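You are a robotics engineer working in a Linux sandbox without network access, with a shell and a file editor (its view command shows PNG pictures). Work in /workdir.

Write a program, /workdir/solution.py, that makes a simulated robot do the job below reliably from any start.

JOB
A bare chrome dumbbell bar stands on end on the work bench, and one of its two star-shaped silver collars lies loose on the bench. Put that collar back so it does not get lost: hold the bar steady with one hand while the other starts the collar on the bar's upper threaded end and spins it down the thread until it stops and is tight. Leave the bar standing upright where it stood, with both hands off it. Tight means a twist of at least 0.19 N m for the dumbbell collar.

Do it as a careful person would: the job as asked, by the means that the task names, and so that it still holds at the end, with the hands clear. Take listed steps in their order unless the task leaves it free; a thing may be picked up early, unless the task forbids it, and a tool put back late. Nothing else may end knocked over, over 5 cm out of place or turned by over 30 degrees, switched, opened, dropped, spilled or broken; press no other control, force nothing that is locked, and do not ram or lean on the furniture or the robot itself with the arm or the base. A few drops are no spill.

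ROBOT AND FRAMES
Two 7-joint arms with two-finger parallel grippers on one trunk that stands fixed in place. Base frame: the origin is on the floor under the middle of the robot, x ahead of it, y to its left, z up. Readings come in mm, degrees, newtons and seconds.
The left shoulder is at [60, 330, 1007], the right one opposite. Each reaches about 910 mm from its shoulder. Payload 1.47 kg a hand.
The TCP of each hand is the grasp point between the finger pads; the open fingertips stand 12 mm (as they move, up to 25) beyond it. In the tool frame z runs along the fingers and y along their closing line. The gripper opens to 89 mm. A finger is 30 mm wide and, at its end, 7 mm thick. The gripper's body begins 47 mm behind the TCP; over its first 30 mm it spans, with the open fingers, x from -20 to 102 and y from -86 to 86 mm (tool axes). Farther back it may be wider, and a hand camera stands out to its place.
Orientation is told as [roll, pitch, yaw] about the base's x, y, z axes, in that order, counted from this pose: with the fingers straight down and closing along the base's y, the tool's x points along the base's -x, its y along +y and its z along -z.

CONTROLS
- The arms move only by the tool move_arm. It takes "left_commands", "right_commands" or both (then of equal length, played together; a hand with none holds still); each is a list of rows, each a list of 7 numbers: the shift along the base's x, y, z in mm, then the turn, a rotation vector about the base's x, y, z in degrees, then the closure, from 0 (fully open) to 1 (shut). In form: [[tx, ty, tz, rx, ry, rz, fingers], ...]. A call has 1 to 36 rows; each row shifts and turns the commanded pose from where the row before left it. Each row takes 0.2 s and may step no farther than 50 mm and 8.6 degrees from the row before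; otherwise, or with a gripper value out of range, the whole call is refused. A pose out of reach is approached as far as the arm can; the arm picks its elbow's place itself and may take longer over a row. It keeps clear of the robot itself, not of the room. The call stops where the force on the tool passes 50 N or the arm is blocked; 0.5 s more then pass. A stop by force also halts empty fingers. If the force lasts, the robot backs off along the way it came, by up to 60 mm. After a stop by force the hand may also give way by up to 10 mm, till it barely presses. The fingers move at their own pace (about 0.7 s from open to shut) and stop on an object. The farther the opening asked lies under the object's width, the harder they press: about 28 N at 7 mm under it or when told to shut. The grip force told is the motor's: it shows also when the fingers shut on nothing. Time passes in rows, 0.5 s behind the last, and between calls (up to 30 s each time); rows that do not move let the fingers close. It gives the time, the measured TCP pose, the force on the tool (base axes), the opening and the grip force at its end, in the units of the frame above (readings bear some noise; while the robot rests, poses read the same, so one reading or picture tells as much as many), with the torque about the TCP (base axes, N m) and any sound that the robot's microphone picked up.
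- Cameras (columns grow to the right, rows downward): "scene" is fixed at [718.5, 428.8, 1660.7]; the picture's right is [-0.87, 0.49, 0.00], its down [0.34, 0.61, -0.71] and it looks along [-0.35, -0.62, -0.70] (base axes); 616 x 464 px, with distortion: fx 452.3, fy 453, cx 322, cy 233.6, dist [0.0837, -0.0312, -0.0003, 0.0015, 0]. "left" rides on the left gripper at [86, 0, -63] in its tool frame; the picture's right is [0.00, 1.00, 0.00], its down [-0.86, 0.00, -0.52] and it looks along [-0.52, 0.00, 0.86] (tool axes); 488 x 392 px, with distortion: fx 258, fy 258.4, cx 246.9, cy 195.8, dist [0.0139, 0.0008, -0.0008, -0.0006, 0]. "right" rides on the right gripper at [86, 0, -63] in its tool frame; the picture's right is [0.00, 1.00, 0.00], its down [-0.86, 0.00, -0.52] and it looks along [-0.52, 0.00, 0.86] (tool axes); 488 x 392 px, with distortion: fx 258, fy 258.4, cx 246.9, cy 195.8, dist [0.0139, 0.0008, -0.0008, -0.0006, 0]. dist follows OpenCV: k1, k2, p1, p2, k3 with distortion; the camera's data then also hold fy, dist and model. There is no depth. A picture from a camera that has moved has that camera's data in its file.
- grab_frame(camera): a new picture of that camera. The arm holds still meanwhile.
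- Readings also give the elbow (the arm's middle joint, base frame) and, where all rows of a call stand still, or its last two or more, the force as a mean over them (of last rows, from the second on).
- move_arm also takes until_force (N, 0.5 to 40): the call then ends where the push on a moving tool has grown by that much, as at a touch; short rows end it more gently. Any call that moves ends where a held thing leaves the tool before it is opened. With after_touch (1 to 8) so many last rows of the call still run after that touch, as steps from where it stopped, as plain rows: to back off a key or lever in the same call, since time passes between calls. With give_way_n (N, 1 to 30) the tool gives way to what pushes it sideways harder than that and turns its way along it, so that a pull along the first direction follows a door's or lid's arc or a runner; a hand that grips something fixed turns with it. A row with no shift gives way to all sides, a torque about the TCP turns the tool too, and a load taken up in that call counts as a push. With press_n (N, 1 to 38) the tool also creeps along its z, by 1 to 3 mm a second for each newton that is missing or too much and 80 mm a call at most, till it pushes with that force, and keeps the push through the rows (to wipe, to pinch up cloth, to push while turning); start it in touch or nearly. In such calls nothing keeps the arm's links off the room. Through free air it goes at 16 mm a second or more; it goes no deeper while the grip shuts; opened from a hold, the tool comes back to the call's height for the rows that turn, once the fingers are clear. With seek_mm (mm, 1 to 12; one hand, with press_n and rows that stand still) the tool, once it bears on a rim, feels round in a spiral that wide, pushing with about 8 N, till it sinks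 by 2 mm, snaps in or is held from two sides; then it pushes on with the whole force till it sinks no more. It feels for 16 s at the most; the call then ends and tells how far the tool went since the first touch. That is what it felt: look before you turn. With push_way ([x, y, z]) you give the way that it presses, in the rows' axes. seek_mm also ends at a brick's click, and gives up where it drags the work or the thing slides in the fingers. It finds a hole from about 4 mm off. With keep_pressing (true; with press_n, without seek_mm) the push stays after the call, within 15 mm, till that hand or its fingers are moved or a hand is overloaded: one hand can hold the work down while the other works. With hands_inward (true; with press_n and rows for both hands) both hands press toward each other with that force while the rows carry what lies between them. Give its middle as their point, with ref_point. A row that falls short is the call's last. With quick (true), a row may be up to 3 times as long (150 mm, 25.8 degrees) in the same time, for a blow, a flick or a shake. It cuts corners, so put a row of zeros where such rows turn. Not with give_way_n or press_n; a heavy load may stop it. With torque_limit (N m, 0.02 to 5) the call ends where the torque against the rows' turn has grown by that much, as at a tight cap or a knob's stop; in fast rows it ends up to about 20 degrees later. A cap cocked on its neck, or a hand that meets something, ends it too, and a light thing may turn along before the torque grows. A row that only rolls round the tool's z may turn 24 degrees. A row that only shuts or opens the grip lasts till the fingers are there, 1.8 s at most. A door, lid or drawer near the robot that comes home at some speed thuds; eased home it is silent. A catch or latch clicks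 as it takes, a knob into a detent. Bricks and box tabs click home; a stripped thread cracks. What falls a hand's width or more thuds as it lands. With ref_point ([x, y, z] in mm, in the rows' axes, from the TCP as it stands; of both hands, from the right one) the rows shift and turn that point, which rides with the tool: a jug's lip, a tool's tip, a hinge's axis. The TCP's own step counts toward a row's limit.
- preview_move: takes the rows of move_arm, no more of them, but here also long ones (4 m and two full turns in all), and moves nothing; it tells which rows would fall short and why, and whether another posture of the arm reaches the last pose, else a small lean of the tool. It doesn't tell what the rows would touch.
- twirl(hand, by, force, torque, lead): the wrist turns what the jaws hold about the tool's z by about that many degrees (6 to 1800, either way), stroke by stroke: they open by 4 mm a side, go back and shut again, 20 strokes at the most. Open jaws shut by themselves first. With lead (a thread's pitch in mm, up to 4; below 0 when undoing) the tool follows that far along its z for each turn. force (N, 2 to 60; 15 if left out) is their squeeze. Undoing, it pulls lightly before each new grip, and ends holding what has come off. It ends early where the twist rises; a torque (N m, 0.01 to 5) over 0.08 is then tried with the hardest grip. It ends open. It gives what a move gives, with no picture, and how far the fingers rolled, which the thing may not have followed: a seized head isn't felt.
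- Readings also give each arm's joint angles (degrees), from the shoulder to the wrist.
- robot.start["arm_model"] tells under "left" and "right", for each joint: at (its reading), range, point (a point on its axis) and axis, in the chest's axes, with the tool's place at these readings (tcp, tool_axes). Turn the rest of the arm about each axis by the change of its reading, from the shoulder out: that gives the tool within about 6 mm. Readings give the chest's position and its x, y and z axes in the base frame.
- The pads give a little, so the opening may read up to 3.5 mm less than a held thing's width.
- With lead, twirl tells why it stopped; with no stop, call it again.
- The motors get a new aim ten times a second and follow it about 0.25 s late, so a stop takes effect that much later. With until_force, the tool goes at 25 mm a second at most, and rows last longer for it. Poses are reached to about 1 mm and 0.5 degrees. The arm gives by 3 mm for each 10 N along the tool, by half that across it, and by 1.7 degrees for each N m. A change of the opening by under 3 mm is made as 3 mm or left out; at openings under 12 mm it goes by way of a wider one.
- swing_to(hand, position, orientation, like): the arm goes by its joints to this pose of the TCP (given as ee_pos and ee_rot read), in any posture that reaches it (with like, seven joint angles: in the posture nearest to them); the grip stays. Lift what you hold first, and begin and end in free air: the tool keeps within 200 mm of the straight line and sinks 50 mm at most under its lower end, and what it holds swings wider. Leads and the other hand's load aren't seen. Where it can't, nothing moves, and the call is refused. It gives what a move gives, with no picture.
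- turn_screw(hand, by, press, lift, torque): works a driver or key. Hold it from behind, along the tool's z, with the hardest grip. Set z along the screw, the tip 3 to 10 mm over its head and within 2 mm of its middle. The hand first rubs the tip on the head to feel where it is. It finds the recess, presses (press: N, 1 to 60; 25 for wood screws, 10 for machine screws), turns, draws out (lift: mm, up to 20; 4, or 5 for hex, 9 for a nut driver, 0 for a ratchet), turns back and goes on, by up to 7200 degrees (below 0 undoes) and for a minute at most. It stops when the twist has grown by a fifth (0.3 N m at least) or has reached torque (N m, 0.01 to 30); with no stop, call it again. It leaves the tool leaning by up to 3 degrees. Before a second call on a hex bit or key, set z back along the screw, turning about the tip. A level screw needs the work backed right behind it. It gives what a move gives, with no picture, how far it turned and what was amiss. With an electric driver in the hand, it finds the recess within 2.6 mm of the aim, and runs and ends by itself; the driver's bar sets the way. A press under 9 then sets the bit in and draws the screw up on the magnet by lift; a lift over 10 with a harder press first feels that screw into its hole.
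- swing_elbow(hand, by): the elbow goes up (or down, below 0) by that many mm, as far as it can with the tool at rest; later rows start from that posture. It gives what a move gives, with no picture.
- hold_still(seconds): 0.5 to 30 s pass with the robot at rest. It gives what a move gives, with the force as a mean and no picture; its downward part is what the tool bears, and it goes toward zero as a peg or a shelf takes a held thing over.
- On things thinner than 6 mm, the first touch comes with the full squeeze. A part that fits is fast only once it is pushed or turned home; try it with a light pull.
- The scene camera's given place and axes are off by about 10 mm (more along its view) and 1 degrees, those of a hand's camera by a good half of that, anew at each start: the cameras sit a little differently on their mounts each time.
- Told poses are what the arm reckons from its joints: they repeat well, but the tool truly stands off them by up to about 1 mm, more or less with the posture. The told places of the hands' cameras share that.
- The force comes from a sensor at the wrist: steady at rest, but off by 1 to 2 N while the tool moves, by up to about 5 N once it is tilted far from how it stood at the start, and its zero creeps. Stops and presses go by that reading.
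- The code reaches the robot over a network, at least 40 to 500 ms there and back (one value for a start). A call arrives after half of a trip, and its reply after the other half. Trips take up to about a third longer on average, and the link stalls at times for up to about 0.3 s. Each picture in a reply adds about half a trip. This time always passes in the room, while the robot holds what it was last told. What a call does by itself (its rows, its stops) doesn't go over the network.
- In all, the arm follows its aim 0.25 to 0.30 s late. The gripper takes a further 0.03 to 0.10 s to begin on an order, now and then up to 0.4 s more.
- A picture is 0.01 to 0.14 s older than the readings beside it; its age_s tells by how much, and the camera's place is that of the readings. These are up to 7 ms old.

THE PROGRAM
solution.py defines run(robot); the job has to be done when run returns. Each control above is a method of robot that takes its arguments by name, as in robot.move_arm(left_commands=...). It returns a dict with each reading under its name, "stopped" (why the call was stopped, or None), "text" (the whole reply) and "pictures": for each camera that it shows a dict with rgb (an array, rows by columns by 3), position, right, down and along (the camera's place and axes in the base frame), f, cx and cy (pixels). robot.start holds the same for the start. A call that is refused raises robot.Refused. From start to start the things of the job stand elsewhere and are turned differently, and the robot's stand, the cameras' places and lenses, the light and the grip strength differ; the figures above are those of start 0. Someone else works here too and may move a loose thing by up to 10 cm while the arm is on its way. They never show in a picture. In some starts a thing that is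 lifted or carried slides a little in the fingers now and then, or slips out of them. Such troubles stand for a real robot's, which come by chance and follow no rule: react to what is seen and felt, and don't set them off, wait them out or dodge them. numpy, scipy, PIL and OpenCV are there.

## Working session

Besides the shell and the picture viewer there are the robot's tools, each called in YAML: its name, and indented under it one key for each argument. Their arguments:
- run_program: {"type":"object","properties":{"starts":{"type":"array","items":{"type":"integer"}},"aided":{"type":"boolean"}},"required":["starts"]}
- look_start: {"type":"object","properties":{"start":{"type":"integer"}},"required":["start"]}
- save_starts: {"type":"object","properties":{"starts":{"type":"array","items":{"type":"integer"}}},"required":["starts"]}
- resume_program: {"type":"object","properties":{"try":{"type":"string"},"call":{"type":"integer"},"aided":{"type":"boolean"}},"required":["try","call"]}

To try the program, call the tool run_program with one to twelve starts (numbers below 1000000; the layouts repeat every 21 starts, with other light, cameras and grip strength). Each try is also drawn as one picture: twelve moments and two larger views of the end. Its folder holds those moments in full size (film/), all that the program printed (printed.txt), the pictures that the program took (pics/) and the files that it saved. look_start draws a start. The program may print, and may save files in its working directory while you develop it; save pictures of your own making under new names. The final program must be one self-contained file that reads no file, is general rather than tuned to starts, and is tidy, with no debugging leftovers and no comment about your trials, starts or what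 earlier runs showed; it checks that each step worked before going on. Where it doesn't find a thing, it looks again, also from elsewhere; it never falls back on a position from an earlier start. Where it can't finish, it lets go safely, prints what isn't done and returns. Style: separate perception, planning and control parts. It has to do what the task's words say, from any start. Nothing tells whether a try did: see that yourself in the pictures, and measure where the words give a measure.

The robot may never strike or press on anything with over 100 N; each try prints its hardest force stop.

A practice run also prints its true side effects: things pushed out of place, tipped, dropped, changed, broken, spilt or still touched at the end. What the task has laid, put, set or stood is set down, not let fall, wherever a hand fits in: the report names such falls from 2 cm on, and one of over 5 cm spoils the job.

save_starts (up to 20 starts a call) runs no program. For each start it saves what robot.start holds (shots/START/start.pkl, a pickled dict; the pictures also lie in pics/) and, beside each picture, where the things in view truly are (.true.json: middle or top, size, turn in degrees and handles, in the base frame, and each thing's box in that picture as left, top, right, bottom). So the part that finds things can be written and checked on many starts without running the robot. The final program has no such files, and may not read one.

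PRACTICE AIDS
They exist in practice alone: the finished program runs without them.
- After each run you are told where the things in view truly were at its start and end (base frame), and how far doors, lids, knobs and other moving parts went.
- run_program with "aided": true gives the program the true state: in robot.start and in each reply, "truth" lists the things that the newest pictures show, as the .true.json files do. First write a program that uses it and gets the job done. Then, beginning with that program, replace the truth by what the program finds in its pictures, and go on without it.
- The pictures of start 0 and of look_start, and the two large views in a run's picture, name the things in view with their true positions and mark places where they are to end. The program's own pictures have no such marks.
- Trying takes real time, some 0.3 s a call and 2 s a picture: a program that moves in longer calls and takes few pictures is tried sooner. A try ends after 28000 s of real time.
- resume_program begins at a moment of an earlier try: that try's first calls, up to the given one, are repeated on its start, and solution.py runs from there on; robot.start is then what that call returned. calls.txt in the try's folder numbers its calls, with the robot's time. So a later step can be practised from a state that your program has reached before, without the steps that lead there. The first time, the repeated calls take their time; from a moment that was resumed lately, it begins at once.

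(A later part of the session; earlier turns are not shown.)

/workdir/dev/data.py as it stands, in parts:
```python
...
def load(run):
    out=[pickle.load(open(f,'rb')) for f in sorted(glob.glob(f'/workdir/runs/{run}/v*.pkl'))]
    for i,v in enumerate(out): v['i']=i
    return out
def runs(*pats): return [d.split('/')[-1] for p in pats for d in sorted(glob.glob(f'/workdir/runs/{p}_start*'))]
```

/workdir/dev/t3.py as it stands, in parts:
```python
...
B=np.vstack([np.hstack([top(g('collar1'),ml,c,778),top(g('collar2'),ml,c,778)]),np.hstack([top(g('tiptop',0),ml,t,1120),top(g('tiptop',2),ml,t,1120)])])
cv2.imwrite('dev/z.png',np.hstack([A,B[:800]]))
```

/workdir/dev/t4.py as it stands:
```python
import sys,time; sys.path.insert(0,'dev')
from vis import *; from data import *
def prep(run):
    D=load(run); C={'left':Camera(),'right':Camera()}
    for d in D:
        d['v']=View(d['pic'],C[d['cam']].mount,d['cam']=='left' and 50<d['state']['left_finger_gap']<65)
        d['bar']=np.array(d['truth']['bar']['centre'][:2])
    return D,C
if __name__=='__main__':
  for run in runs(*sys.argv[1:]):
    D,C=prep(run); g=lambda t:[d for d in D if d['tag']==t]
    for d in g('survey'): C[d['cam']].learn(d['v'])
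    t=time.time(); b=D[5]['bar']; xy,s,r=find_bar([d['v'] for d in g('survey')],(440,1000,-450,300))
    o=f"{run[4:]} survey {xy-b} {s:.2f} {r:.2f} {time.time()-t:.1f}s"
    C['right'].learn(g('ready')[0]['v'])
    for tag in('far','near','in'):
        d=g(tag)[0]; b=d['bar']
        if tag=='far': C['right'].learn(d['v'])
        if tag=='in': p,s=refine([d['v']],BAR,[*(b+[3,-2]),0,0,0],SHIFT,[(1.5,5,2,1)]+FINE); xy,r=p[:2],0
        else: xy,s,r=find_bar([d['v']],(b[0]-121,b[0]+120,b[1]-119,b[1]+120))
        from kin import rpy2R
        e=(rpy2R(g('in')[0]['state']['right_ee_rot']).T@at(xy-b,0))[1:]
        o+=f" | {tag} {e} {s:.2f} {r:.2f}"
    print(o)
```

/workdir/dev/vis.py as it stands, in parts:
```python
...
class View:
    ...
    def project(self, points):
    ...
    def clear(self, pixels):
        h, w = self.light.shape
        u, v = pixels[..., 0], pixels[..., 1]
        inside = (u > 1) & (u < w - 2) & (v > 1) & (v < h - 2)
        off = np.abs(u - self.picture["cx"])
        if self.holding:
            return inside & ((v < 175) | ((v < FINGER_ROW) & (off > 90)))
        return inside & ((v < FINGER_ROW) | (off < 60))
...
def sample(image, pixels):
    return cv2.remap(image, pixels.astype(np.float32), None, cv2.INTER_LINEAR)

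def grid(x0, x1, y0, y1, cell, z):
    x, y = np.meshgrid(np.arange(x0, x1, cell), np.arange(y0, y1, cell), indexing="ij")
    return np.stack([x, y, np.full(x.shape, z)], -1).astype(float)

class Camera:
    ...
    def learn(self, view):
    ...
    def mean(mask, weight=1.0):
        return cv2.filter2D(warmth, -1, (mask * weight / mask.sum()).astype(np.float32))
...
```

```bash
cd /workdir; for r in 017_start5 017_start6; do echo == $r; grep -E "move_|^#" runs/$r/log.txt | grep -v " l p=" | sed -E 's/T=\[[^]]*\] //; s/g=[0-9.]+ //' | cut -c1-150; done | head -150; python - <<'E'
import pickle,numpy as np
s=pickle.load(open('/workdir/runs/017_start5/start.pkl','rb'))
print(s['arm_model']['right'])
E
```

```text
== 017_start5
8 move_ 27  t=21.1 r p=[446.8, -387.7, 1322.2] F=[-0.9, 0.1, -0.3] gap=88.8 q=[16, -41, -26, 113, 20, 62, -15]
10 move_ 8  t=23.7 r p=[448.4, -198.4, 1213.4] F=[-0.7, 0.1, 0.3] gap=88.8 q=[-16, -51, 28, 134, 16, 44, 52]
12 move_ 14  t=27.6 r p=[512.4, -163.8, 1324.1] F=[-0.8, -0.1, -0.5] gap=88.8 q=[24, -16, -8, 89, 14, 71, -56]
14 move_ 8  t=30.5 r p=[456.2, -373.4, 1260.2] F=[-0.8, 0.2, -0.8] gap=88.8 q=[16, -36, -34, 118, 36, 69, -73]
16 move_ 9  t=33.4 r p=[457.2, -373.0, 1019.5] F=[-1.4, 0.0, -0.4] gap=88.8 q=[34, -41, -67, 151, 59, 51, -124]
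17 move_ 2  t=34.5 r p=[496.0, -365.7, 1021.0] F=[-1.5, 0.0, -0.8] gap=88.8 q=[45, -37, -72, 146, 65, 48, -126]
19 move_ 4  t=36.4 r p=[558.9, -289.1, 975.2] F=[-1.5, -0.1, -0.5] gap=88.8 q=[81, -45, -95, 140, 86, 41, -153]
21 move_ 6  t=38.6 r p=[610.3, -227.2, 974.4] F=[-1.5, 0.0, -0.4] gap=88.8 q=[100, -49, -99, 131, 98, 34, -161]
23 move_ 1  t=40.3 r p=[609.9, -227.0, 974.5] F=[-1.56, -0.06, -0.32] gap=31.6 q=[100, -49, -99, 131, 98, 34, -161]
24 move_ 2  t=41.5 r p=[610.0, -227.4, 989.7] F=[-1.7, -0.3, -0.7] gap=31.6 q=[98, -47, -97, 131, 98, 33, -159]
26 move_ 13 {'until_force': 2.5} t=45.4 r p=[610.2, -227.0, 994.0] F=[-1.7, 0.6, -2.1] gap=31.6 q=[98, -47, -96, 131, 98, 33, -158]
27 move_ 1  t=46.6 r p=[610.1, -227.1, 993.9] F=[-1.9, 0.22, -1.04] gap=23.5 q=[98, -47, -96, 131, 98, 33, -158]
# picked [('bar', [610.0, -227.0, 940.0], 0), ('collar', [514.0, 171.0, 1174.0], 0)]
47 move_ 4  t=75.2 r p=[610.0, -227.4, 994.0] F=[-1.1, 0.0, -11.4] gap=23.5 q=[98, -47, -96, 131, 98, 33, -159]
49 move_ 1  t=77.3 r p=[609.9, -228.2, 994.0] F=[-1.7, -0.4, -14.6] gap=23.5 q=[97, -47, -96, 131, 98, 33, -158]
51 move_ 11  t=81.5 r p=[610.1, -172.3, 993.9] F=[-1.38, -1.12, -13.11] gap=23.5 q=[106, -47, -97, 129, 102, 32, -162]
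52 move_ 11  t=84.4 r p=[610.3, -116.5, 994.0] F=[-1.25, -1.06, -12.9] gap=23.5 q=[115, -47, -99, 126, 107, 30, -166]
53 move_ 11  t=87.3 r p=[610.3, -60.5, 994.0] F=[-0.91, -0.83, -12.94] gap=23.5 q=[124, -48, -101, 122, 110, 29, -168]
54 move_ 11  t=90.3 r p=[610.8, -4.7, 994.0] F=[-0.96, -1.43, -11.75] gap=23.5 q=[134, -50, -104, 116, 110, 27, -168]
55 move_ 11  t=93.2 r p=[610.4, 50.5, 993.9] F=[-1.38, -1.15, -13.74] gap=23.5 q=[145, -52, -106, 110, 111, 25, -169]
56 move_ 11  t=96.2 r p=[610.6, 106.5, 994.2] F=[-1.12, -1.23, -12.9] gap=23.5 q=[155, -55, -109, 102, 109, 22, -167]
57 move_ 11  t=99.2 r p=[611.0, 162.1, 994.1] F=[-1.04, -1.14, -12.18] gap=23.5 q=[165, -59, -111, 93, 104, 20, -162]
58 move_ 11  t=102.1 r p=[610.6, 218.2, 994.1] F=[-0.87, -1.33, -12.65] gap=23.5 q=[176, -62, -114, 83, 94, 19, -153]
60 move_ 4  t=104.8 r p=[610.4, 218.5, 994.1] F=[-1.0, -1.9, -8.3] gap=23.5 q=[176, -62, -114, 83, 94, 19, -153]
62 move_ 2  t=107.2 r p=[610.1, 218.8, 994.2] F=[-0.6, -2.4, -0.9] gap=23.5 q=[176, -62, -114, 83, 94, 19, -153]
# loads [12.3 12.1 12.1 11.  12.9 12.1 11.4 11.9] tilt 1 off [-1.  -1.4]
65 move_ 1  t=110.2 r p=[610.0, 219.1, 993.5] F=[-1.1, -0.65, -0.91] gap=29.1 q=[176, -62, -114, 83, 94, 19, -153]
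66 move_ 2  t=111.3 r p=[610.0, 219.2, 989.3] F=[-1.5, -0.1, -0.6] gap=29.1 q=[176, -63, -114, 83, 94, 20, -154]
68 move_ 8  t=114.9 r p=[610.0, 219.4, 915.5] F=[-1.3, -0.5, -0.1] gap=29.1 q=[175, -74, -112, 82, 91, 20, -161]
69 move_ 1  t=116.1 r p=[610.4, 219.2, 915.0] F=[-0.46, -0.23, -0.36] gap=23.5 q=[175, -74, -112, 82, 91, 20, -161]
# low [('bar', [610.0, 215.0, 940.0], 0), ('collar', [378.0, 323.0, 1245.0], 47)]
# gap 59.6 [ 445.9  -13.7 1255.4] [ 49.1 -56.3 -66.5] [ 454.  -23. 1244.]
81 move_ 1  t=136.1 r p=[610.3, 218.9, 914.6] F=[-0.8, -1.04, -0.19] gap=30.0 q=[175, -74, -112, 82, 91, 20, -161]
82 move_ 8  t=138.4 r p=[609.8, 219.8, 990.5] F=[-1.1, -0.5, -0.3] gap=30.0 q=[174, -66, -110, 83, 90, 16, -154]
84 move_ 13 {'until_force': 2.5} t=142.2 r p=[610.2, 219.0, 994.1] F=[-1.3, -0.3, -1.6] gap=30.5 q=[174, -66, -109, 83, 90, 16, -153]
85 move_ 1  t=143.3 r p=[610.3, 218.8, 994.0] F=[-1.23, -0.47, -0.66] gap=23.5 q=[174, -65, -109, 83, 90, 16, -153]
87 move_ 4  t=146.1 r p=[610.4, 218.7, 994.0] F=[-1.2, 0.2, -7.4] gap=23.5 q=[174, -66, -109, 83, 90, 16, -153]
89 move_ 1  t=148.3 r p=[610.4, 218.7, 994.0] F=[-1.1, -0.1, -11.8] gap=23.5 q=[174, -66, -109, 83, 90, 16, -154]
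91 move_ 1  t=150.4 r p=[610.5, 218.7, 994.0] F=[-1.1, 0.1, -12.3] gap=23.5 q=[174, -66, -109, 83, 90, 16, -154]
93 move_ 1  t=152.6 r p=[611.0, 218.8, 994.2] F=[-1.4, 0.1, -13.5] gap=23.5 q=[174, -65, -110, 83, 90, 16, -153]
95 move_ 11  t=156.7 r p=[611.7, 162.7, 994.0] F=[-1.42, 0.04, -13.7] gap=23.5 q=[163, -65, -105, 93, 98, 15, -163]
96 move_ 11  t=159.7 r p=[611.4, 106.5, 994.0] F=[-1.3, -0.28, -13.35] gap=23.5 q=[153, -63, -102, 101, 105, 16, -170]
97 move_ 11  t=162.7 r p=[611.0, 50.8, 994.0] F=[-1.63, 0.04, -13.75] gap=23.5 q=[143, -61, -100, 109, 108, 18, -172]
98 move_ 11  t=165.6 r p=[611.4, -5.2, 993.9] F=[-1.18, -0.14, -15.31] gap=23.5 q=[134, -55, -101, 116, 110, 23, -170]
99 move_ 11  t=168.6 r p=[610.6, -60.9, 993.8] F=[-1.01, -0.48, -13.35] gap=23.5 q=[124, -54, -98, 121, 108, 24, -170]
100 move_ 11  t=171.5 r p=[610.4, -116.6, 994.1] F=[-1.54, -0.15, -13.95] gap=23.5 q=[114, -53, -96, 126, 106, 26, -167]
101 move_ 11  t=174.5 r p=[609.8, -172.1, 994.3] F=[-1.2, -0.17, -14.18] gap=23.5 q=[105, -53, -94, 129, 100, 26, -164]
102 move_ 11  t=177.4 r p=[610.1, -228.0, 994.2] F=[-1.53, -0.5, -15.06] gap=23.5 q=[97, -52, -94, 131, 95, 28, -159]
104 move_ 4  t=180.2 r p=[610.2, -227.3, 993.9] F=[-2.2, -0.4, -0.5] gap=23.5 q=[97, -52, -94, 131, 95, 28, -159]
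# loads [13.5 13.1 13.5 15.1 13.1 13.7 13.9 14.8] tilt 0 off [-2.1 -3.9]
107 move_ 1  t=182.8 r p=[610.0, -227.4, 993.8] F=[-1.61, 0.36, -1.18] gap=29.1 q=[97, -52, -94, 131, 96, 28, -160]
108 move_ 2  t=184.0 r p=[610.2, -227.1, 990.3] F=[-1.5, 0.0, 0.2] gap=29.1 q=[97, -52, -94, 131, 96, 28, -160]
110 move_ 1  t=186.5 r p=[610.1, -227.2, 990.4] F=[-1.46, -0.04, 0.26] gap=88.8 q=[97, -52, -94, 131, 96, 28, -160]
111 move_ 9  t=189.1 r p=[533.1, -319.0, 990.1] F=[-1.6, -0.1, -0.4] gap=88.8 q=[70, -49, -89, 144, 76, 39, -145]
# end [('bar', [608.0, -230.0, 940.0], 0), ('collar', [454.0, -23.0, 1244.0], 48)]
== 017_start6
8 move_ 28  t=21.4 r p=[445.5, -386.9, 1322.8] F=[0.7, 0.5, -0.3] gap=88.8 q=[17, -42, -26, 113, 19, 62, -14]
10 move_ 8  t=24.0 r p=[449.4, -198.7, 1213.4] F=[0.5, 0.9, 0.1] gap=88.8 q=[-15, -50, 27, 134, 15, 44, 53]
12 move_ 14  t=27.8 r p=[513.1, -164.9, 1324.0] F=[0.7, 0.3, -0.5] gap=88.8 q=[25, -16, -10, 90, 14, 71, -56]
14 move_ 6  t=30.3 r p=[456.6, -320.7, 1259.8] F=[0.6, 0.9, -0.5] gap=88.8 q=[21, -36, -32, 117, 38, 71, -73]
16 move_ 8  t=32.8 r p=[456.4, -320.4, 1020.0] F=[0.8, 0.5, -0.5] gap=88.8 q=[39, -39, -66, 151, 60, 53, -125]
17 move_ 1  t=33.8 r p=[456.5, -321.7, 1020.2] F=[0.7, 0.5, -0.2] gap=88.8 q=[38, -39, -66, 151, 61, 53, -125]
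19 move_ 4  t=35.5 r p=[509.2, -236.3, 975.5] F=[0.7, 0.4, -0.1] gap=88.8 q=[77, -39, -90, 147, 86, 47, -152]
21 move_ 6  t=37.7 r p=[551.0, -167.5, 974.8] F=[0.9, 0.3, -0.4] gap=88.8 q=[98, -41, -96, 140, 100, 41, -161]
23 move_ 1  t=39.3 r p=[550.6, -166.9, 975.0] F=[0.87, 0.5, -0.25] gap=32.3 q=[98, -41, -96, 140, 100, 41, -161]
24 move_ 2  t=40.4 r p=[550.8, -167.0, 989.3] F=[0.9, 0.4, -0.3] gap=32.3 q=[95, -39, -93, 140, 100, 41, -159]
26 move_ 13 {'until_force': 2.5} t=44.5 r p=[550.9, -167.1, 994.4] F=[1.1, 0.8, -1.6] gap=32.3 q=[95, -39, -92, 140, 100, 41, -158]
27 move_ 1  t=45.6 r p=[551.2, -167.5, 994.4] F=[1.41, 0.46, -0.58] gap=23.9 q=[94, -39, -92, 140, 100, 41, -158]
# picked [('bar', [551.0, -168.0, 940.0], 0), ('collar', [661.0, 104.0, 769.0], 0)]
# picked [('bar', [551.0, -168.0, 940.0], 0), ('collar', [510.0, 161.0, 1174.0], 0)]
63 move_ 4  t=90.0 r p=[551.1, -168.2, 994.3] F=[1.8, 0.9, -12.2] gap=23.7 q=[94, -39, -92, 140, 100, 41, -158]
65 move_ 1  t=92.1 r p=[551.1, -168.1, 994.3] F=[1.3, 0.6, -15.5] gap=23.7 q=[94, -39, -92, 140, 100, 41, -158]
67 move_ 1  t=94.2 r p=[551.1, -168.1, 994.3] F=[0.9, 0.4, -13.1] gap=23.7 q=[94, -39, -92, 140, 100, 41, -158]
69 move_ 1  t=96.3 r p=[551.1, -168.2, 994.3] F=[0.9, 0.7, -12.0] gap=23.7 q=[94, -39, -92, 140, 100, 41, -158]
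71 move_ 1  t=98.4 r p=[551.0, -168.4, 994.3] F=[1.4, 0.8, -15.0] gap=23.7 q=[94, -39, -92, 140, 100, 41, -158]
73 move_ 1  t=100.5 r p=[551.6, -167.8, 994.3] F=[0.3, 0.0, -12.2] gap=23.7 q=[94, -39, -92, 140, 100, 41, -158]
74 move_ 11  t=103.4 r p=[551.8, -112.0, 994.5] F=[1.03, -1.81, -9.45] gap=23.7 q=[106, -39, -94, 136, 102, 39, -159]
75 move_ 11  t=106.3 r p=[552.3, -54.1, 994.1] F=[1.09, -0.01, -14.48] gap=23.7 q=[118, -41, -99, 131, 103, 38, -160]
76 move_ 11  t=109.3 r p=[552.4, 2.8, 994.7] F=[0.78, 0.08, -13.81] gap=23.7 q=[130, -43, -103, 125, 103, 36, -160]
77 move_ 11  t=112.2 r p=[553.2, 59.8, 994.7] F=[0.56, -0.5, -12.26] gap=23.7 q=[142, -47, -106, 118, 99, 33, -156]
79 move_ 4  t=114.9 r p=[552.8, 59.8, 994.7] F=[0.2, -0.7, 0.0] gap=23.7 q=[142, -47, -106, 118, 99, 33, -157]
# loads [ 9.1 14.1 13.5 11.9] tilt 1 off [-1.  -2.2]
82 move_ 1  t=117.4 r p=[552.7, 60.7, 994.2] F=[0.92, -0.47, -1.08] gap=28.4 q=[142, -47, -106, 118, 99, 33, -157]
83 move_ 2  t=118.6 r p=[553.3, 60.4, 990.5] F=[0.9, 0.2, -0.3] gap=28.4 q=[142, -47, -107, 118, 99, 33, -157]
85 move_ 8  t=122.0 r p=[552.7, 60.5, 915.3] F=[1.1, 0.4, 0.0] gap=28.4 q=[147, -56, -114, 116, 98, 34, -166]
86 move_ 1  t=123.2 r p=[552.7, 60.6, 915.1] F=[1.86, 0.32, 0.18] gap=23.7 q=[147, -56, -114, 116, 98, 34, -166]
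# low [('bar', [551.0, 56.0, 940.0], 0), ('collar', [327.0, 181.0, 1242.0], 49)]
# gap 0.0 [ 365.5   28.1 1254.1] [ 52.1 -53.5 -66.5] [ 525.    6. 1146.]
98 move_ 1  t=142.3 r p=[552.8, 60.6, 915.0] F=[1.31, 0.0, -0.33] gap=30.4 q=[147, -56, -114, 116, 98, 34, -166]
99 move_ 8  t=144.6 r p=[552.5, 60.9, 989.4] F=[1.1, 0.4, -0.1] gap=30.4 q=[142, -49, -106, 118, 98, 32, -158]
101 move_ 13 {'until_force': 2.5} t=148.7 r p=[552.6, 60.7, 994.4] F=[1.1, 0.4, -1.7] gap=30.4 q=[141, -48, -105, 118, 98, 31, -157]
102 move_ 1  t=150.0 r p=[553.0, 60.5, 994.3] F=[1.5, 0.09, -0.28] gap=23.7 q=[141, -48, -105, 118, 98, 31, -157]
104 move_ 4  t=152.7 r p=[553.2, 60.0, 994.5] F=[1.5, 0.8, -9.6] gap=23.7 q=[141, -48, -105, 118, 98, 32, -157]
106 move_ 1  t=154.8 r p=[553.6, 59.9, 994.5] F=[1.0, 0.6, -12.7] gap=23.7 q=[141, -48, -105, 118, 98, 32, -157]
108 move_ 11  t=158.9 r p=[552.9, 3.0, 994.7] F=[0.68, 0.77, -13.6] gap=23.7 q=[130, -46, -101, 125, 101, 33, -160]
109 move_ 11  t=161.8 r p=[551.9, -53.7, 994.4] F=[1.03, 0.66, -14.11] gap=23.7 q=[118, -43, -98, 131, 102, 36, -161]
110 move_ 11  t=164.7 r p=[550.8, -111.0, 994.3] F=[0.95, 0.37, -14.56] gap=23.7 q=[106, -42, -94, 136, 101, 37, -160]
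111 move_ 11  t=167.6 r p=[550.5, -167.8, 994.4] F=[0.87, 0.56, -14.36] gap=23.7 q=[94, -41, -91, 140, 98, 39, -158]
113 move_ 4  t=170.3 r p=[550.6, -167.4, 994.3] F=[0.3, 0.8, 0.1] gap=23.7 q=[94, -41, -91, 140, 98, 39, -158]
# loads [13.4 13.9 14.4 14.2] tilt 0 off [-3.2 -3.5]
116 move_ 1  t=172.9 r p=[550.4, -167.5, 994.3] F=[0.99, 0.66, -0.8] gap=29.3 q=[94, -41, -91, 140, 100, 39, -158]
117 move_ 2  t=174.0 r p=[550.5, -167.4, 989.7] F=[0.9, 0.2, 0.1] gap=29.3 q=[95, -41, -92, 140, 100, 39, -159]
119 move_ 1  t=176.7 r p=[550.5, -167.5, 989.6] F=[1.01, 0.2, 0.12] gap=88.8 q=[95, -41, -92, 140, 100, 39, -159]
120 move_ 8  t=179.2 r p=[487.1, -268.7, 989.9] F=[1.4, 0.2, 0.2] gap=88.8 q=[64, -41, -84, 150, 78, 49, -145]
# end [('bar', [548.0, -170.0, 940.0], 0), ('collar', [525.0, 6.0, 1146.0], 0)]
{'at': [68.67, -28.49, -25.64, 90.05, -13.12, 115.6, -139.94], 'range': [[-175.0, 175.0], [-116.0, 118.0], [-175.0, 175.0], [-3.0, 181.0], [-175.0, 175.0], [-95.0, 178.0], [-175.0, 175.0]], 'point': [[60.0, -330.0, 0.0], [60.0, -330.0, 0.0], [9.2, -460.2, 257.5], [45.5, -429.7, 280.1], [268.9, -265.1, 495.2], [268.9, -265.1, 495.2], [326.7, -216.2, 398.0]], 'axis': [[0.0, 0.0, 1.0], [-0.9315, 0.3638, 0.0], [-0.1735, -0.4443, 0.8789], [-0.7014, 0.6823, 0.2064], [0.6915, 0.581, 0.4292], [-0.6438, 0.7652, 0.0014], [-0.0034, -0.001, -1.0]], 'slides': [False, False, False, False, False, False, False], 'tcp': [326.2, -216.4, 248.2], 'tool_axes': [[-1.0, -0.0002, 0.0034], [-0.0002, 1.0, -0.001], [-0.0034, -0.001, -1.0]]}
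```

```bash
cd /workdir; cp solution.py dev/aided017.py; grep -l swing runs/*/log.txt; grep -h -B1 -A2 swing runs/01[45]*/log.txt | sed -E 's/F=\[[^]]*\] T=\[[^]]*\] //' | cut -c1-220 | head -50; python - <<'E'
import json,glob
for s in range(21):
    t=json.load(open(glob.glob(f'/workdir/shots/{s}/pics/*scene*.true.json')[0])) if glob.glob(f'/workdir/shots/{s}/pics/*scene*.true.json') else None
    if s==0: print(glob.glob('/workdir/shots/0/*'),glob.glob('/workdir/shots/0/pics/*'), str(t)[:600])
E
```

```text
runs/014_start0/log.txt
runs/014_start9/log.txt
runs/015_start0/log.txt
runs/015_start9/log.txt
1 swing 0  t=3.0 l p=[413.1, 365.5, 1325.7] gap=88.8 g=0.0 q=[0, -32, -19, 102, 31, 86, -23]
     truth [('bar', [540.0, -277.0, 940.0], -178.0, 0)]
2 grab left v00 survey
--
7 move_ 8  t=11.2 l p=[414.1, 364.5, 1326.0] gap=88.8 g=0.0 q=[-6, -31, -16, 101, 34, 88, -25]
8 swing 0  t=17.9 r p=[389.1, -409.2, 1326.7] gap=88.8 g=0.1 q=[-112, 11, 87, 61, -148, -95, 161]
9 grab right v03 survey
10 move_ 7  t=19.5 r p=[372.2, -349.8, 1316.4] gap=88.8 g=0.0 q=[-175, 17, 155, 79, -152, -84, 175]
--
1 swing 0  t=3.3 l p=[413.6, 365.4, 1326.4] gap=88.8 g=0.1 q=[0, -32, -20, 101, 31, 86, -23]
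     truth [('bar', [912.0, -58.0, 940.0], -11.0, 0)]
2 grab left v00 survey
--
7 move_ 8  t=11.7 l p=[414.7, 365.1, 1325.2] gap=88.8 g=0.1 q=[-6, -31, -17, 101, 34, 88, -25]
8 swing 0  t=14.9 r p=[389.1, -409.7, 1326.6] gap=88.8 g=0.1 q=[-6, -35, -21, 103, 30, 86, -22]
9 grab right v03 survey
10 move_ 7  t=17.2 r p=[333.6, -213.8, 1295.8] gap=88.8 g=0.1 q=[-27, -64, 16, 121, 32, 78, 31]
--
1 swing 0  t=6.4 l p=[434.3, 357.1, 1323.3] gap=88.8 g=0.0 q=[-20, -6, -14, 77, -129, -85, 146]
     truth [('bar', [540.0, -277.0, 940.0], -178.0, 0)]
2 grab left v00 survey
--
7 move_ 8  t=14.5 l p=[434.8, 355.8, 1324.0] gap=88.8 g=0.0 q=[-137, 14, 121, 75, -147, -77, 158]
8 swing 0  t=21.1 r p=[410.1, -403.9, 1324.8] gap=88.8 g=0.0 q=[-24, -8, -19, 80, -128, -86, 145]
9 grab right v03 survey
10 move_ 7  t=23.5 r p=[360.0, -241.2, 1292.0] gap=88.8 g=0.1 q=[-86, -56, 19, 105, -112, -95, 175]
--
# start [('bar', [540.0, -277.0, 940.0], 0)]
15 swing 0  t=32.7 r p=[416.2, -407.1, 1260.4] gap=88.8 g=0.0 q=[-22, -32, -17, 118, 51, 86, -84]
16 grab right v07 ready
17 move_ 9  t=35.3 r p=[414.5, -407.8, 1010.2] gap=88.8 g=0.0 q=[-17, -19, -35, 154, 73, 80, -136]
--
1 swing 0  t=3.3 l p=[434.3, 357.3, 1323.7] gap=88.8 g=0.1 q=[3, -40, -18, 114, 33, 67, -23]
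     truth [('bar', [912.0, -58.0, 940.0], -11.0, 0)]
2 grab left v00 survey
--
7 move_ 8  t=11.6 l p=[435.0, 356.4, 1323.4] gap=88.8 g=0.1 q=[-1, -39, -16, 114, 36, 68, -25]
8 swing 0  t=18.0 r p=[410.5, -403.9, 1324.1] gap=88.8 g=0.0 q=[-23, -8, -20, 80, -129, -86, 146]
9 grab right v03 survey
10 move_ 7  t=21.1 r p=[358.9, -240.8, 1293.5] gap=88.8 g=0.1 q=[-86, -56, 19, 105, -112, -95, 176]
--
# start [('bar', [912.0, -58.0, 940.0], 0)]
15 swing 0  t=32.4 r p=[458.8, -323.7, 1259.9] gap=88.8 g=0.0 q=[-14, -27, -12, 115, 54, 84, -85]
16 grab right v07 ready
17 move_ 9  t=35.5 r p=[459.3, -323.6, 1009.4] gap=88.8 g=0.0 q=[-9, -12, -26, 149, 80, 82, -138]
['/workdir/shots/0/start.pkl', '/workdir/shots/0/pics'] ['/workdir/shots/0/pics/000_scene.png', '/workdir/shots/0/pics/000_left.json', '/workdir/shots/0/pics/000_left.png', '/workdir/shots/0/pics/000_scene.json', '/workdir/shots/0/pics/000_scene.true.json', '/workdir/shots/0/pics/000_right.true.json', '/workdir/shots/0/pics/000_right.png', '/workdir/shots/0/pics/000_left.true.json', '/workdir/shots/0/pics/000_right.json'] {'time_s': 0.0, 'things': [{'name': 'lower dumbbell', 'centre': [540.0, -277.0, 940.0], 'size': [42.0, 42.0, 360.0], 'yaw': -178.0, 'tilt': 0, 'foot_top_z': [760.0, 1120.0], 'box': [227, 173, 262, 296]}]}
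```

```bash
cd /workdir; cat > dev/t6.py <<'E'
import sys,time,warnings; sys.path.insert(0,'dev'); warnings.simplefilter('ignore')
from t4 import *
ims=[]
for run in runs(*sys.argv[1:]):
    D,C=prep(run); g=lambda t:[d for d in D if d['tag']==t]
    for d in g('survey'): C[d['cam']].learn(d['v'])
    plane=grid(350,1050,-520,560,3.0,BENCH+4)
    st=[];ch=[]
    for d in g('survey'):
        v=d['v']; px=v.project(plane); ok=v.clear(px)
        rgb=sample(v.picture['rgb'].astype(np.float32),px); rgb[~ok]=np.nan
        l=np.log(rgb+10); f=np.dstack([l[...,0]-l[...,1],l[...,1]-l[...,2],l.mean(2)])
        near=np.linalg.norm(plane[...,:2]-d['bar'],axis=-1)<150
        ref=np.nanmedian(f[(plane[...,0]>600)&(plane[...,0]<800)&(abs(plane[...,1])<250)],axis=0)
        print(run,d['cam'],ref); st.append(rgb); ch.append(f-ref)
    m=np.nan_to_num(np.nanmedian(st,axis=0)); f=np.nan_to_num(np.nanmedian(ch,axis=0),nan=1)
    a=np.clip(128+f*[500,500,150],0,255)
    ims.append(np.vstack([m[::-1,::-1,::-1]]+[np.repeat(a[::-1,::-1,[k]],3,2) for k in range(3)]))
cv2.imwrite('dev/z.png',np.hstack(ims).astype(np.uint8))
E
python dev/t6.py 016 017 | head -14; python - <<'E'
import cv2
im=cv2.imread('/workdir/dev/z.png'); h,w=im.shape[:2]; print(h,w)
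cv2.imwrite('/workdir/dev/z.png',im[:,:w*5//8]); cv2.imwrite('/workdir/dev/z2.png',im[:,w*5//8:])
E
```

```text
016_start0 left [0.33 0.41 4.77]
016_start0 left [0.32 0.41 4.86]
016_start0 left [0.32 0.41 4.84]
016_start0 right [0.27 0.38 4.73]
016_start0 right [0.27 0.38 4.73]
016_start0 right [0.27 0.38 4.73]
016_start1 left [0.38 0.42 4.73]
016_start1 left [0.37 0.41 4.62]
016_start1 left [0.37 0.41 4.77]
016_start1 right [0.34 0.43 4.8 ]
016_start1 right [0.34 0.43 4.79]
016_start1 right [0.34 0.43 4.75]
017_start2 left [0.28 0.37 4.69]
017_start2 left [0.27 0.36 4.7 ]
936 2880
```

View /workdir/dev/z.png

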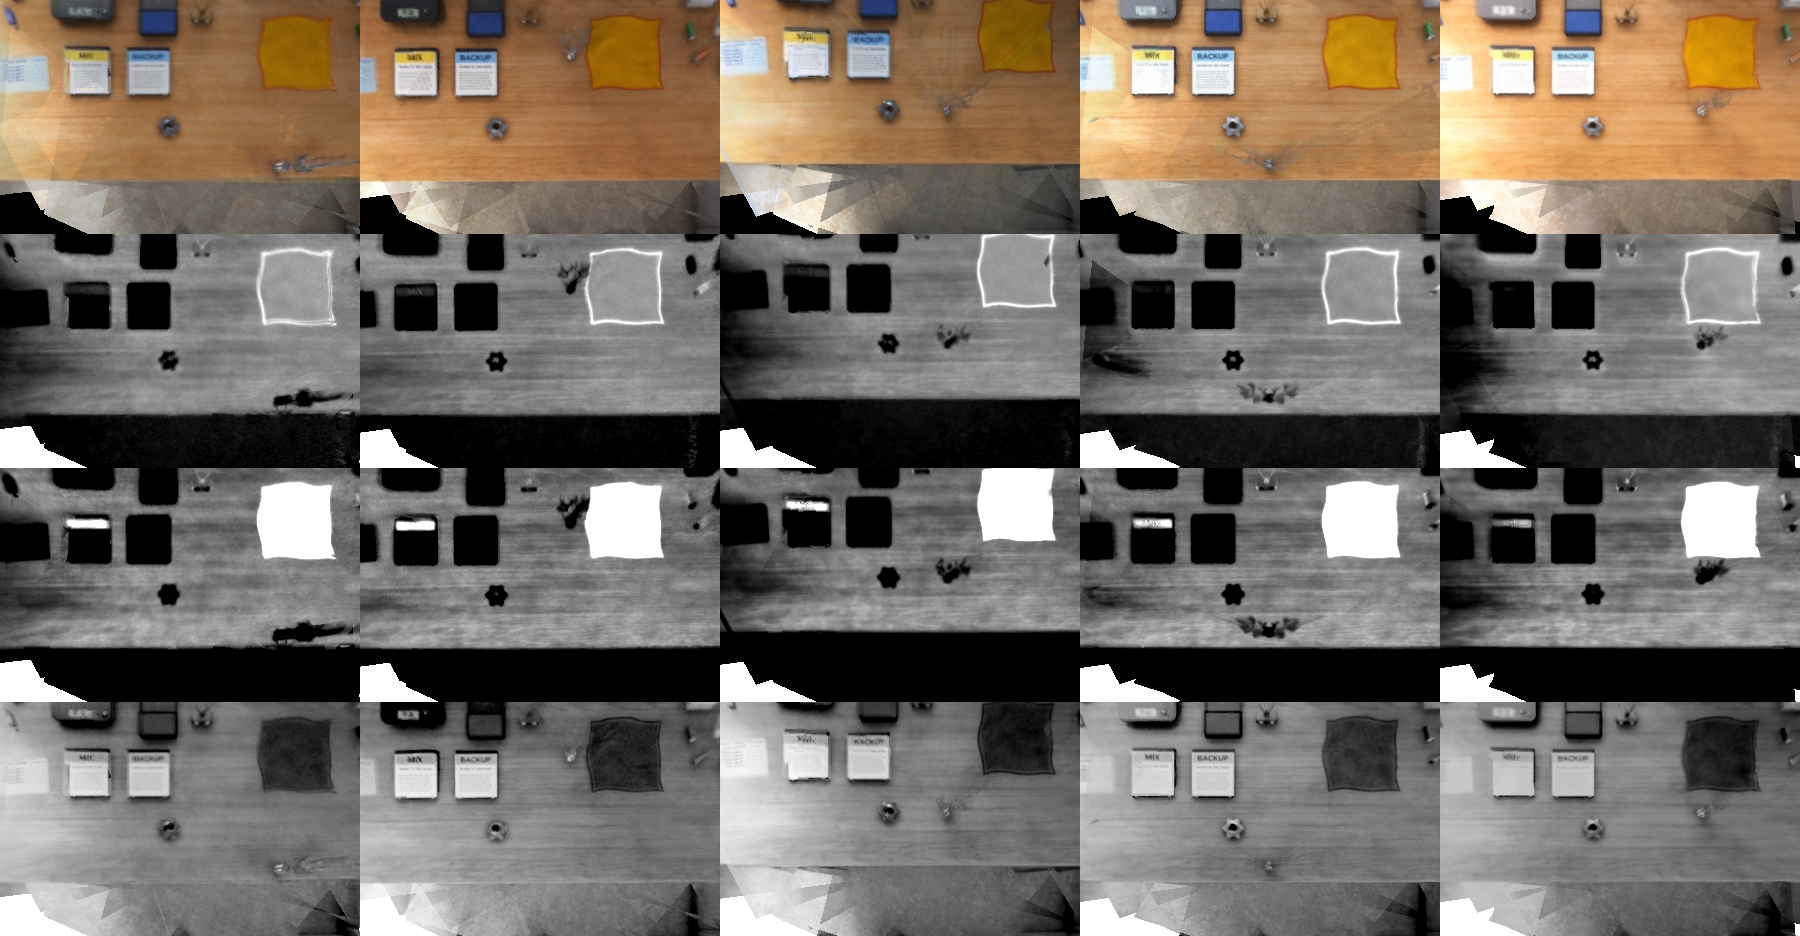

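```bash
cd /workdir; grep -n "floor" runs/016_start1/log.txt; awk '/^# floor/{f=1} f' runs/016_start1/log.txt | grep -v "hold_" | cut -c1-200 | head -90
```

```text
246:# floor 1074.1 1119.1
# floor 1074.1 1119.1
159 move_ 3  t=354.4 l p=[552.0, 60.0, 1081.0] F=[0.2, 0.4, 0.7] T=[-0.05, 0.04, -0.03] gap=72.1 g=0.0 q=[16, 19, 17, 75, -6, 87, 134]
     truth [('bar', [552.0, 60.0, 940.0], 38.0, 0), ('collar', [552.0, 60.0, 1067.0], -23.0, 0)]
160 move_ 1  t=356.4 l p=[551.6, 59.7, 1081.2] F=[-0.38, 0.49, 0.87] T=[0.01, 0.03, -0.03] gap=59.7 g=28.0 q=[15, 19, 17, 75, -6, 87, 134]
161 move_ 33 {'torque_limit': 0.17} t=363.9 l p=[551.8, 59.4, 1076.4] F=[-1.0, 1.6, 0.7] T=[-0.17, -0.01, -0.06] gap=59.7 g=27.9 q=[-9, 25, 52, 76, -19, 89, -118]
     truth [('bar', [552.0, 59.0, 940.0], 38.0, 0), ('collar', [552.0, 59.0, 1062.0], 77.0, 0)]
162 move_ 1  t=365.1 l p=[551.7, 59.2, 1077.6] F=[-0.14, 0.56, -0.02] T=[-0.09, 0.01, -0.03] gap=72.1 g=0.1 q=[-9, 25, 52, 75, -19, 89, -118]
     truth [('bar', [552.0, 60.0, 940.0], 38.0, 0), ('collar', [552.0, 60.0, 1062.0], 77.0, 0)]
163 move_ 11  t=368.1 l p=[552.0, 60.0, 1078.2] F=[0.3, 0.1, 0.6] T=[-0.02, 0.04, -0.03] gap=72.1 g=0.0 q=[16, 18, 16, 76, -5, 86, 133]
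     truth [('bar', [552.0, 60.0, 940.0], 38.0, 0), ('collar', [552.0, 59.0, 1062.0], 77.0, 0)]
164 move_ 1  t=369.1 l p=[552.4, 58.8, 1078.1] F=[0.1, 0.4, 0.6] T=[-0.05, 0.02, -0.03] gap=72.1 g=0.1 q=[16, 18, 16, 76, -5, 86, 133]
     truth [('bar', [552.0, 60.0, 940.0], 38.0, 0), ('collar', [552.0, 60.0, 1062.0], 77.0, 0)]
165 move_ 1  t=371.1 l p=[552.1, 58.7, 1078.2] F=[-0.59, 0.37, 0.77] T=[0.04, 0.02, -0.03] gap=59.7 g=27.7 q=[16, 18, 16, 76, -5, 86, 133]
     truth [('bar', [552.0, 60.0, 940.0], 37.0, 0), ('collar', [552.0, 59.0, 1062.0], 77.0, 0)]
166 move_ 33 {'torque_limit': 0.17} t=379.3 l p=[552.6, 59.5, 1073.5] F=[-0.2, 0.5, -4.1] T=[-0.19, -0.05, -0.05] gap=59.7 g=27.5 q=[-8, 25, 50, 76, -18, 88, -119]
     truth [('bar', [552.0, 59.0, 940.0], 37.0, 0), ('collar', [552.0, 59.0, 1057.0], 177.0, 0)]
167 move_ 1  t=381.7 l p=[552.7, 59.4, 1073.3] F=[0.16, 0.45, 0.98] T=[-0.06, 0.05, 0.0] gap=72.1 g=0.1 q=[-8, 24, 50, 76, -18, 88, -119]
     truth [('bar', [552.0, 60.0, 940.0], 37.0, 0), ('collar', [551.0, 60.0, 1057.0], 177.0, 0)]
168 move_ 11  t=384.8 l p=[552.2, 58.8, 1075.8] F=[0.5, 0.1, 1.0] T=[-0.02, 0.09, -0.03] gap=72.1 g=0.1 q=[19, 18, 13, 77, -4, 86, 132]
     truth [('bar', [552.0, 60.0, 940.0], 37.0, 0), ('collar', [552.0, 59.0, 1057.0], 177.0, 0)]
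169 move_ 2  t=386.0 l p=[552.7, 60.3, 1077.9] F=[0.2, 0.4, 1.2] T=[-0.05, 0.02, -0.03] gap=72.1 g=0.1 q=[19, 18, 12, 76, -4, 87, 132]
     truth [('bar', [552.0, 60.0, 940.0], 37.0, 0), ('collar', [552.0, 60.0, 1057.0], 177.0, 0)]
170 move_ 1  t=387.7 l p=[552.1, 59.9, 1078.0] F=[-0.86, 0.21, 1.02] T=[-0.06, 0.0, -0.06] gap=59.9 g=27.2 q=[19, 18, 13, 76, -4, 87, 132]
     truth [('bar', [552.0, 60.0, 940.0], 37.0, 0), ('collar', [552.0, 59.0, 1057.0], 177.0, 0)]
171 move_ 33 {'torque_limit': 0.17} t=395.1 l p=[552.5, 59.8, 1073.5] F=[-1.8, -0.6, 0.9] T=[-0.04, 0.07, -0.03] gap=59.9 g=27.5 q=[-8, 24, 50, 76, -18, 88, -119]
     truth [('bar', [552.0, 60.0, 940.0], 37.0, 0), ('collar', [553.0, 60.0, 1053.0], -83.0, 0)]
172 move_ 1  t=396.3 l p=[552.6, 60.1, 1075.3] F=[-0.13, 0.2, -0.03] T=[-0.08, 0.06, -0.03] gap=72.1 g=0.0 q=[-8, 24, 50, 76, -18, 88, -119]
     truth [('bar', [552.0, 60.0, 940.0], 37.0, 0), ('collar', [552.0, 60.0, 1053.0], -83.0, 0)]
173 move_ 11  t=399.3 l p=[552.5, 60.5, 1075.1] F=[0.4, 0.5, 1.0] T=[-0.07, 0.07, -0.03] gap=72.1 g=0.1 q=[19, 18, 12, 76, -4, 86, 132]
174 move_ 2  t=400.5 l p=[552.3, 59.9, 1078.1] F=[0.3, 0.1, 0.7] T=[-0.02, 0.04, -0.03] gap=72.1 g=0.0 q=[19, 18, 12, 76, -4, 87, 132]
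175 move_ 1  t=402.5 l p=[552.2, 59.7, 1079.5] F=[-1.07, 0.83, 2.83] T=[-0.09, 0.23, -0.06] gap=59.7 g=27.7 q=[19, 18, 12, 76, -3, 87, 132]
     truth [('bar', [552.0, 59.0, 940.0], 37.0, 0), ('collar', [552.0, 59.0, 1053.0], -83.0, 0)]
176 move_ 33 {'torque_limit': 0.17} t=407.5 l p=[552.0, 59.1, 1076.4] F=[0.9, 0.4, 1.3] T=[-0.04, 0.02, -0.32] gap=59.7 g=27.3 q=[4, 20, 32, 76, -11, 86, -20]
    STOPPED stopped in row 21 (left hand): the torque grew by the amount asked; the commanded pose is 
     truth [('bar', [552.0, 60.0, 940.0], 33.0, 0), ('collar', [552.0, 60.0, 1050.0], 119.0, 0)]
# stop at 4168.599999999999 [ 552.    59.1 1076.4] [ 1.  -0.2  1.8]
178 move_ 1  t=409.9 l p=[552.0, 59.2, 1076.4] F=[0.44, 0.42, 0.92] T=[-0.05, 0.05, -0.03] gap=72.1 g=0.0 q=[4, 20, 32, 76, -10, 86, -20]
179 move_ 1  t=411.0 l p=[553.1, 59.8, 1075.3] F=[0.3, 0.3, 0.8] T=[-0.03, 0.04, -0.03] gap=72.1 g=0.1 q=[4, 20, 32, 76, -11, 86, -20]
180 move_ 11  t=413.9 l p=[552.4, 59.7, 1075.8] F=[0.3, 0.0, 0.8] T=[-0.01, 0.04, -0.03] gap=72.1 g=0.0 q=[16, 18, 17, 76, -5, 86, 89]
185 move_ 1  t=421.1 l p=[552.1, 59.8, 1075.8] F=[0.05, 0.62, 1.01] T=[-0.12, 0.03, -0.11] gap=59.9 g=27.8 q=[16, 18, 17, 76, -5, 86, 88]
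     truth [('bar', [552.0, 60.0, 940.0], 33.0, 0), ('collar', [552.0, 60.0, 1050.0], 118.0, 0)]
186 move_ 1  t=422.1 l p=[552.1, 59.8, 1075.8] F=[-0.5, 0.6, 3.3] T=[0.0, 0.09, 0.24] gap=59.9 g=27.8 q=[15, 18, 17, 76, -5, 86, 85]
     truth [('bar', [552.0, 60.0, 940.0], 32.0, 0), ('collar', [552.0, 60.0, 1050.0], 115.0, 0)]
     truth [('bar', [552.0, 60.0, 940.0], 31.0, 0), ('collar', [552.0, 60.0, 1050.0], 115.0, 0)]
191 move_ 1  t=428.0 l p=[552.0, 59.9, 1075.7] F=[0.0, 0.5, 4.1] T=[0.04, 0.13, 0.33] gap=59.9 g=27.7 q=[15, 18, 18, 77, -6, 86, 81]
     truth [('bar', [552.0, 60.0, 940.0], 31.0, 0), ('collar', [552.0, 60.0, 1050.0], 111.0, 0)]
196 move_ 1  t=433.9 l p=[551.9, 59.9, 1075.6] F=[0.3, 0.0, 4.2] T=[0.04, 0.07, 0.32] gap=59.9 g=27.2 q=[15, 18, 18, 77, -6, 86, 78]
     truth [('bar', [552.0, 60.0, 940.0], 31.0, 0), ('collar', [552.0, 60.0, 1050.0], 107.0, 0)]
     truth [('bar', [552.0, 60.0, 940.0], 30.0, 0), ('collar', [552.0, 60.0, 1050.0], 107.0, 0)]
201 move_ 1  t=439.9 l p=[552.3, 60.2, 1075.3] F=[-0.4, 0.3, 3.1] T=[-0.03, 0.01, 0.25] gap=59.7 g=28.0 q=[14, 18, 18, 77, -6, 86, 73]
     truth [('bar', [552.0, 60.0, 940.0], 30.0, 0), ('collar', [552.0, 60.0, 1050.0], 106.0, 0)]
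     truth [('bar', [552.0, 60.0, 940.0], 30.0, 0), ('collar', [552.0, 59.0, 1050.0], 106.0, 0)]
206 move_ 1  t=445.9 l p=[552.5, 59.8, 1075.3] F=[-0.4, 0.8, 2.8] T=[-0.06, 0.03, 0.44] gap=59.7 g=27.6 q=[14, 18, 19, 77, -6, 86, 70]
     truth [('bar', [552.0, 60.0, 940.0], 29.0, 0), ('collar', [552.0, 60.0, 1050.0], 105.0, 0)]
211 move_ 1  t=452.0 l p=[552.3, 60.2, 1075.3] F=[0.3, 0.4, 1.8] T=[-0.05, 0.06, 0.53] gap=59.7 g=27.7 q=[14, 18, 19, 77, -6, 86, 66]
     truth [('bar', [552.0, 60.0, 940.0], 27.0, 0), ('collar', [552.0, 60.0, 1050.0], 102.0, 0)]
     truth [('bar', [552.0, 60.0, 940.0], 26.0, 0), ('collar', [552.0, 60.0, 1050.0], 102.0, 0)]
# twist [[13, 17, 19, 19, 27, 33], [-10, -20, -18, -18, -21, -30]] gap 59.7
216 move_ 1  t=458.3 l p=[552.3, 60.2, 1075.3] F=[-0.08, 0.4, 0.79] T=[-0.07, 0.0, -0.02] gap=75.9 g=0.1 q=[14, 18, 19, 77, -6, 86, 65]
# tight [('bar', [552.0, 60.0, 940.0], 0), ('collar', [552.0, 60.0, 1050.0], 0)]
217 move_ 6  t=460.2 l p=[552.5, 60.1, 1159.2] F=[0.3, 0.5, 1.1] T=[-0.06, 0.04, -0.03] gap=75.9 g=0.0 q=[18, 26, 19, 52, -8, 104, 65]
     truth [('bar', [552.0, 60.0, 940.0], 27.0, 0), ('collar', [552.0, 60.0, 1050.0], 102.0, 0)]
218 grab left v23 done
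219 move_ 3  t=462.1 l p=[503.6, 85.7, 1190.2] F=[0.3, 0.5, 1.0] T=[-0.07, 0.04, -0.02] gap=75.9 g=0.0 q=[13, 13, 20, 64, -5, 104, 53]
220 move_ 10  t=464.9 l p=[650.7, 160.4, 1262.2] F=[1.3, -0.9, 0.6] T=[0.1, 0.11, -0.05] gap=75.9 g=0.0 q=[13, -7, -2, 106, 63, 31, -50]
221 move_ 1  t=466.1 r p=[552.0, 59.6, 914.5] F=[-0.16, 0.09, 0.09] T=[0.03, -0.05, 0.01] gap=30.0 g=0.0 q=[36, 30, -16, 120, 124, 79, -150]
     truth [('bar', [552.0, 61.0, 940.0], 27.0, 0), ('collar', [551.0, 61.0, 1050.0], 102.0, 0)]
222 move_ 8  t=468.5 r p=[551.7, 58.9, 989.5] F=[-0.6, 0.2, 0.0] T=[0.01, -0.05, -0.04] gap=30.0 g=0.0 q=[37, 20, -16, 122, 121, 72, -144]
     truth [('bar', [552.0, 60.0, 940.0], 27.0, 0), ('collar', [552.0, 60.0, 1050.0], 102.0, 0)]
224 move_ 13 {'until_force': 2.5} t=472.6 r p=[551.2, 59.8, 994.0] F=[-0.6, 0.3, -1.8] T=[0.04, -0.03, -0.02] gap=30.0 g=0.1 q=[37, 19, -16, 122, 121, 72, -143]
    STOPPED stopped in row 11 (right hand): the force on the tool changed by as much as was asked; the
225 move_ 1  t=474.0 r p=[551.9, 59.3, 994.0] F=[-0.08, 0.05, -0.29] T=[0.06, -0.04, -0.03] gap=23.5 g=27.6 q=[37, 19, -16, 122, 121, 72, -143]
227 move_ 4  t=476.8 r p=[551.5, 59.2, 994.0] F=[0.5, 0.7, -10.3] T=[0.19, -0.23, -0.03] gap=23.5 g=28.1 q=[37, 19, -16, 122, 121, 72, -144]
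229 move_ 11  t=481.0 r p=[606.4, 37.3, 994.1] F=[-2.31, 0.7, -10.32] T=[0.16, 0.33, -0.03] gap=23.5 g=27.9 q=[35, 23, -17, 116, 124, 69, -142]
     truth [('bar', [606.0, 38.0, 940.0], 20.0, 1), ('collar', [608.0, 38.0, 1050.0], 96.0, 1)]
230 move_ 11  t=484.0 r p=[661.4, 15.5, 994.3] F=[-1.79, 0.74, -12.25] T=[0.13, 0.16, -0.03] gap=23.5 g=27.7 q=[33, 27, -17, 110, 129, 65, -141]
     truth [('bar', [661.0, 16.0, 940.0], 13.0, 1), ('collar', [663.0, 16.0, 1050.0], 89.0, 1)]
231 move_ 11  t=487.0 r p=[716.6, -6.9, 994.1] F=[-1.93, 0.4, -11.8] T=[0.09, 0.18, -0.02] gap=23.5 g=27.5 q=[32, 32, -18, 102, 134, 60, -140]
     truth [('bar', [716.0, -6.0, 940.0], 6.0, 1), ('collar', [718.0, -6.0, 1050.0], 81.0, 1)]
232 move_ 11  t=490.1 r p=[771.5, -29.1, 994.3] F=[-1.82, 0.44, -12.42] T=[0.09, 0.17, -0.02] gap=23.5 g=27.7 q=[30, 38, -18, 92, 138, 54, -138]
     truth [('bar', [771.0, -29.0, 940.0], -1.0, 1), ('collar', [773.0, -28.0, 1050.0], 74.0, 1)]
233 move_ 11  t=493.1 r p=[827.0, -51.3, 994.2] F=[-1.91, 0.43, -12.03] T=[0.09, 0.2, -0.04] gap=23.5 g=27.6 q=[28, 46, -19, 80, 142, 46, -136]
     truth [('bar', [827.0, -51.0, 940.0], -8.0, 1), ('collar', [829.0, -51.0, 1050.0], 67.0, 1)]
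234 move_ 11  t=496.1 r p=[882.3, -73.7, 994.1] F=[-1.76, 0.07, -11.86] T=[0.02, 0.21, 0.0] gap=23.5 g=28.5 q=[26, 56, -20, 62, 147, 36, -134]
     truth [('bar', [882.0, -73.0, 940.0], -16.0, 1), ('collar', [884.0, -73.0, 1050.0], 60.0, 1)]
236 move_ 4  t=499.0 r p=[882.6, -73.5, 994.1] F=[-2.6, -0.5, -9.2] T=[-0.05, 0.35, 0.02] gap=23.5 g=27.9 q=[26, 56, -20, 62, 146, 36, -134]
238 move_ 3  t=501.6 r p=[882.7, -73.0, 994.3] F=[-3.1, -1.0, -6.0] T=[-0.14, 0.43, 0.01] gap=23.5 g=28.2 q=[26, 56, -20, 62, 146, 36, -134]
     truth [('bar', [882.0, -73.0, 940.0], -16.0, 1), ('collar', [884.0, -72.0, 1050.0], 60.0, 1)]
     truth [('bar', [882.0, -72.0, 940.0], -16.0, 1), ('collar', [884.0, -72.0, 1050.0], 60.0, 1)]
240 move_ 2  t=504.0 r p=[882.3, -72.9, 994.2] F=[-2.9, -0.8, 0.0] T=[-0.12, 0.37, 0.0] gap=23.5 g=28.1 q=[26, 56, -20, 62, 147, 36, -134]
```

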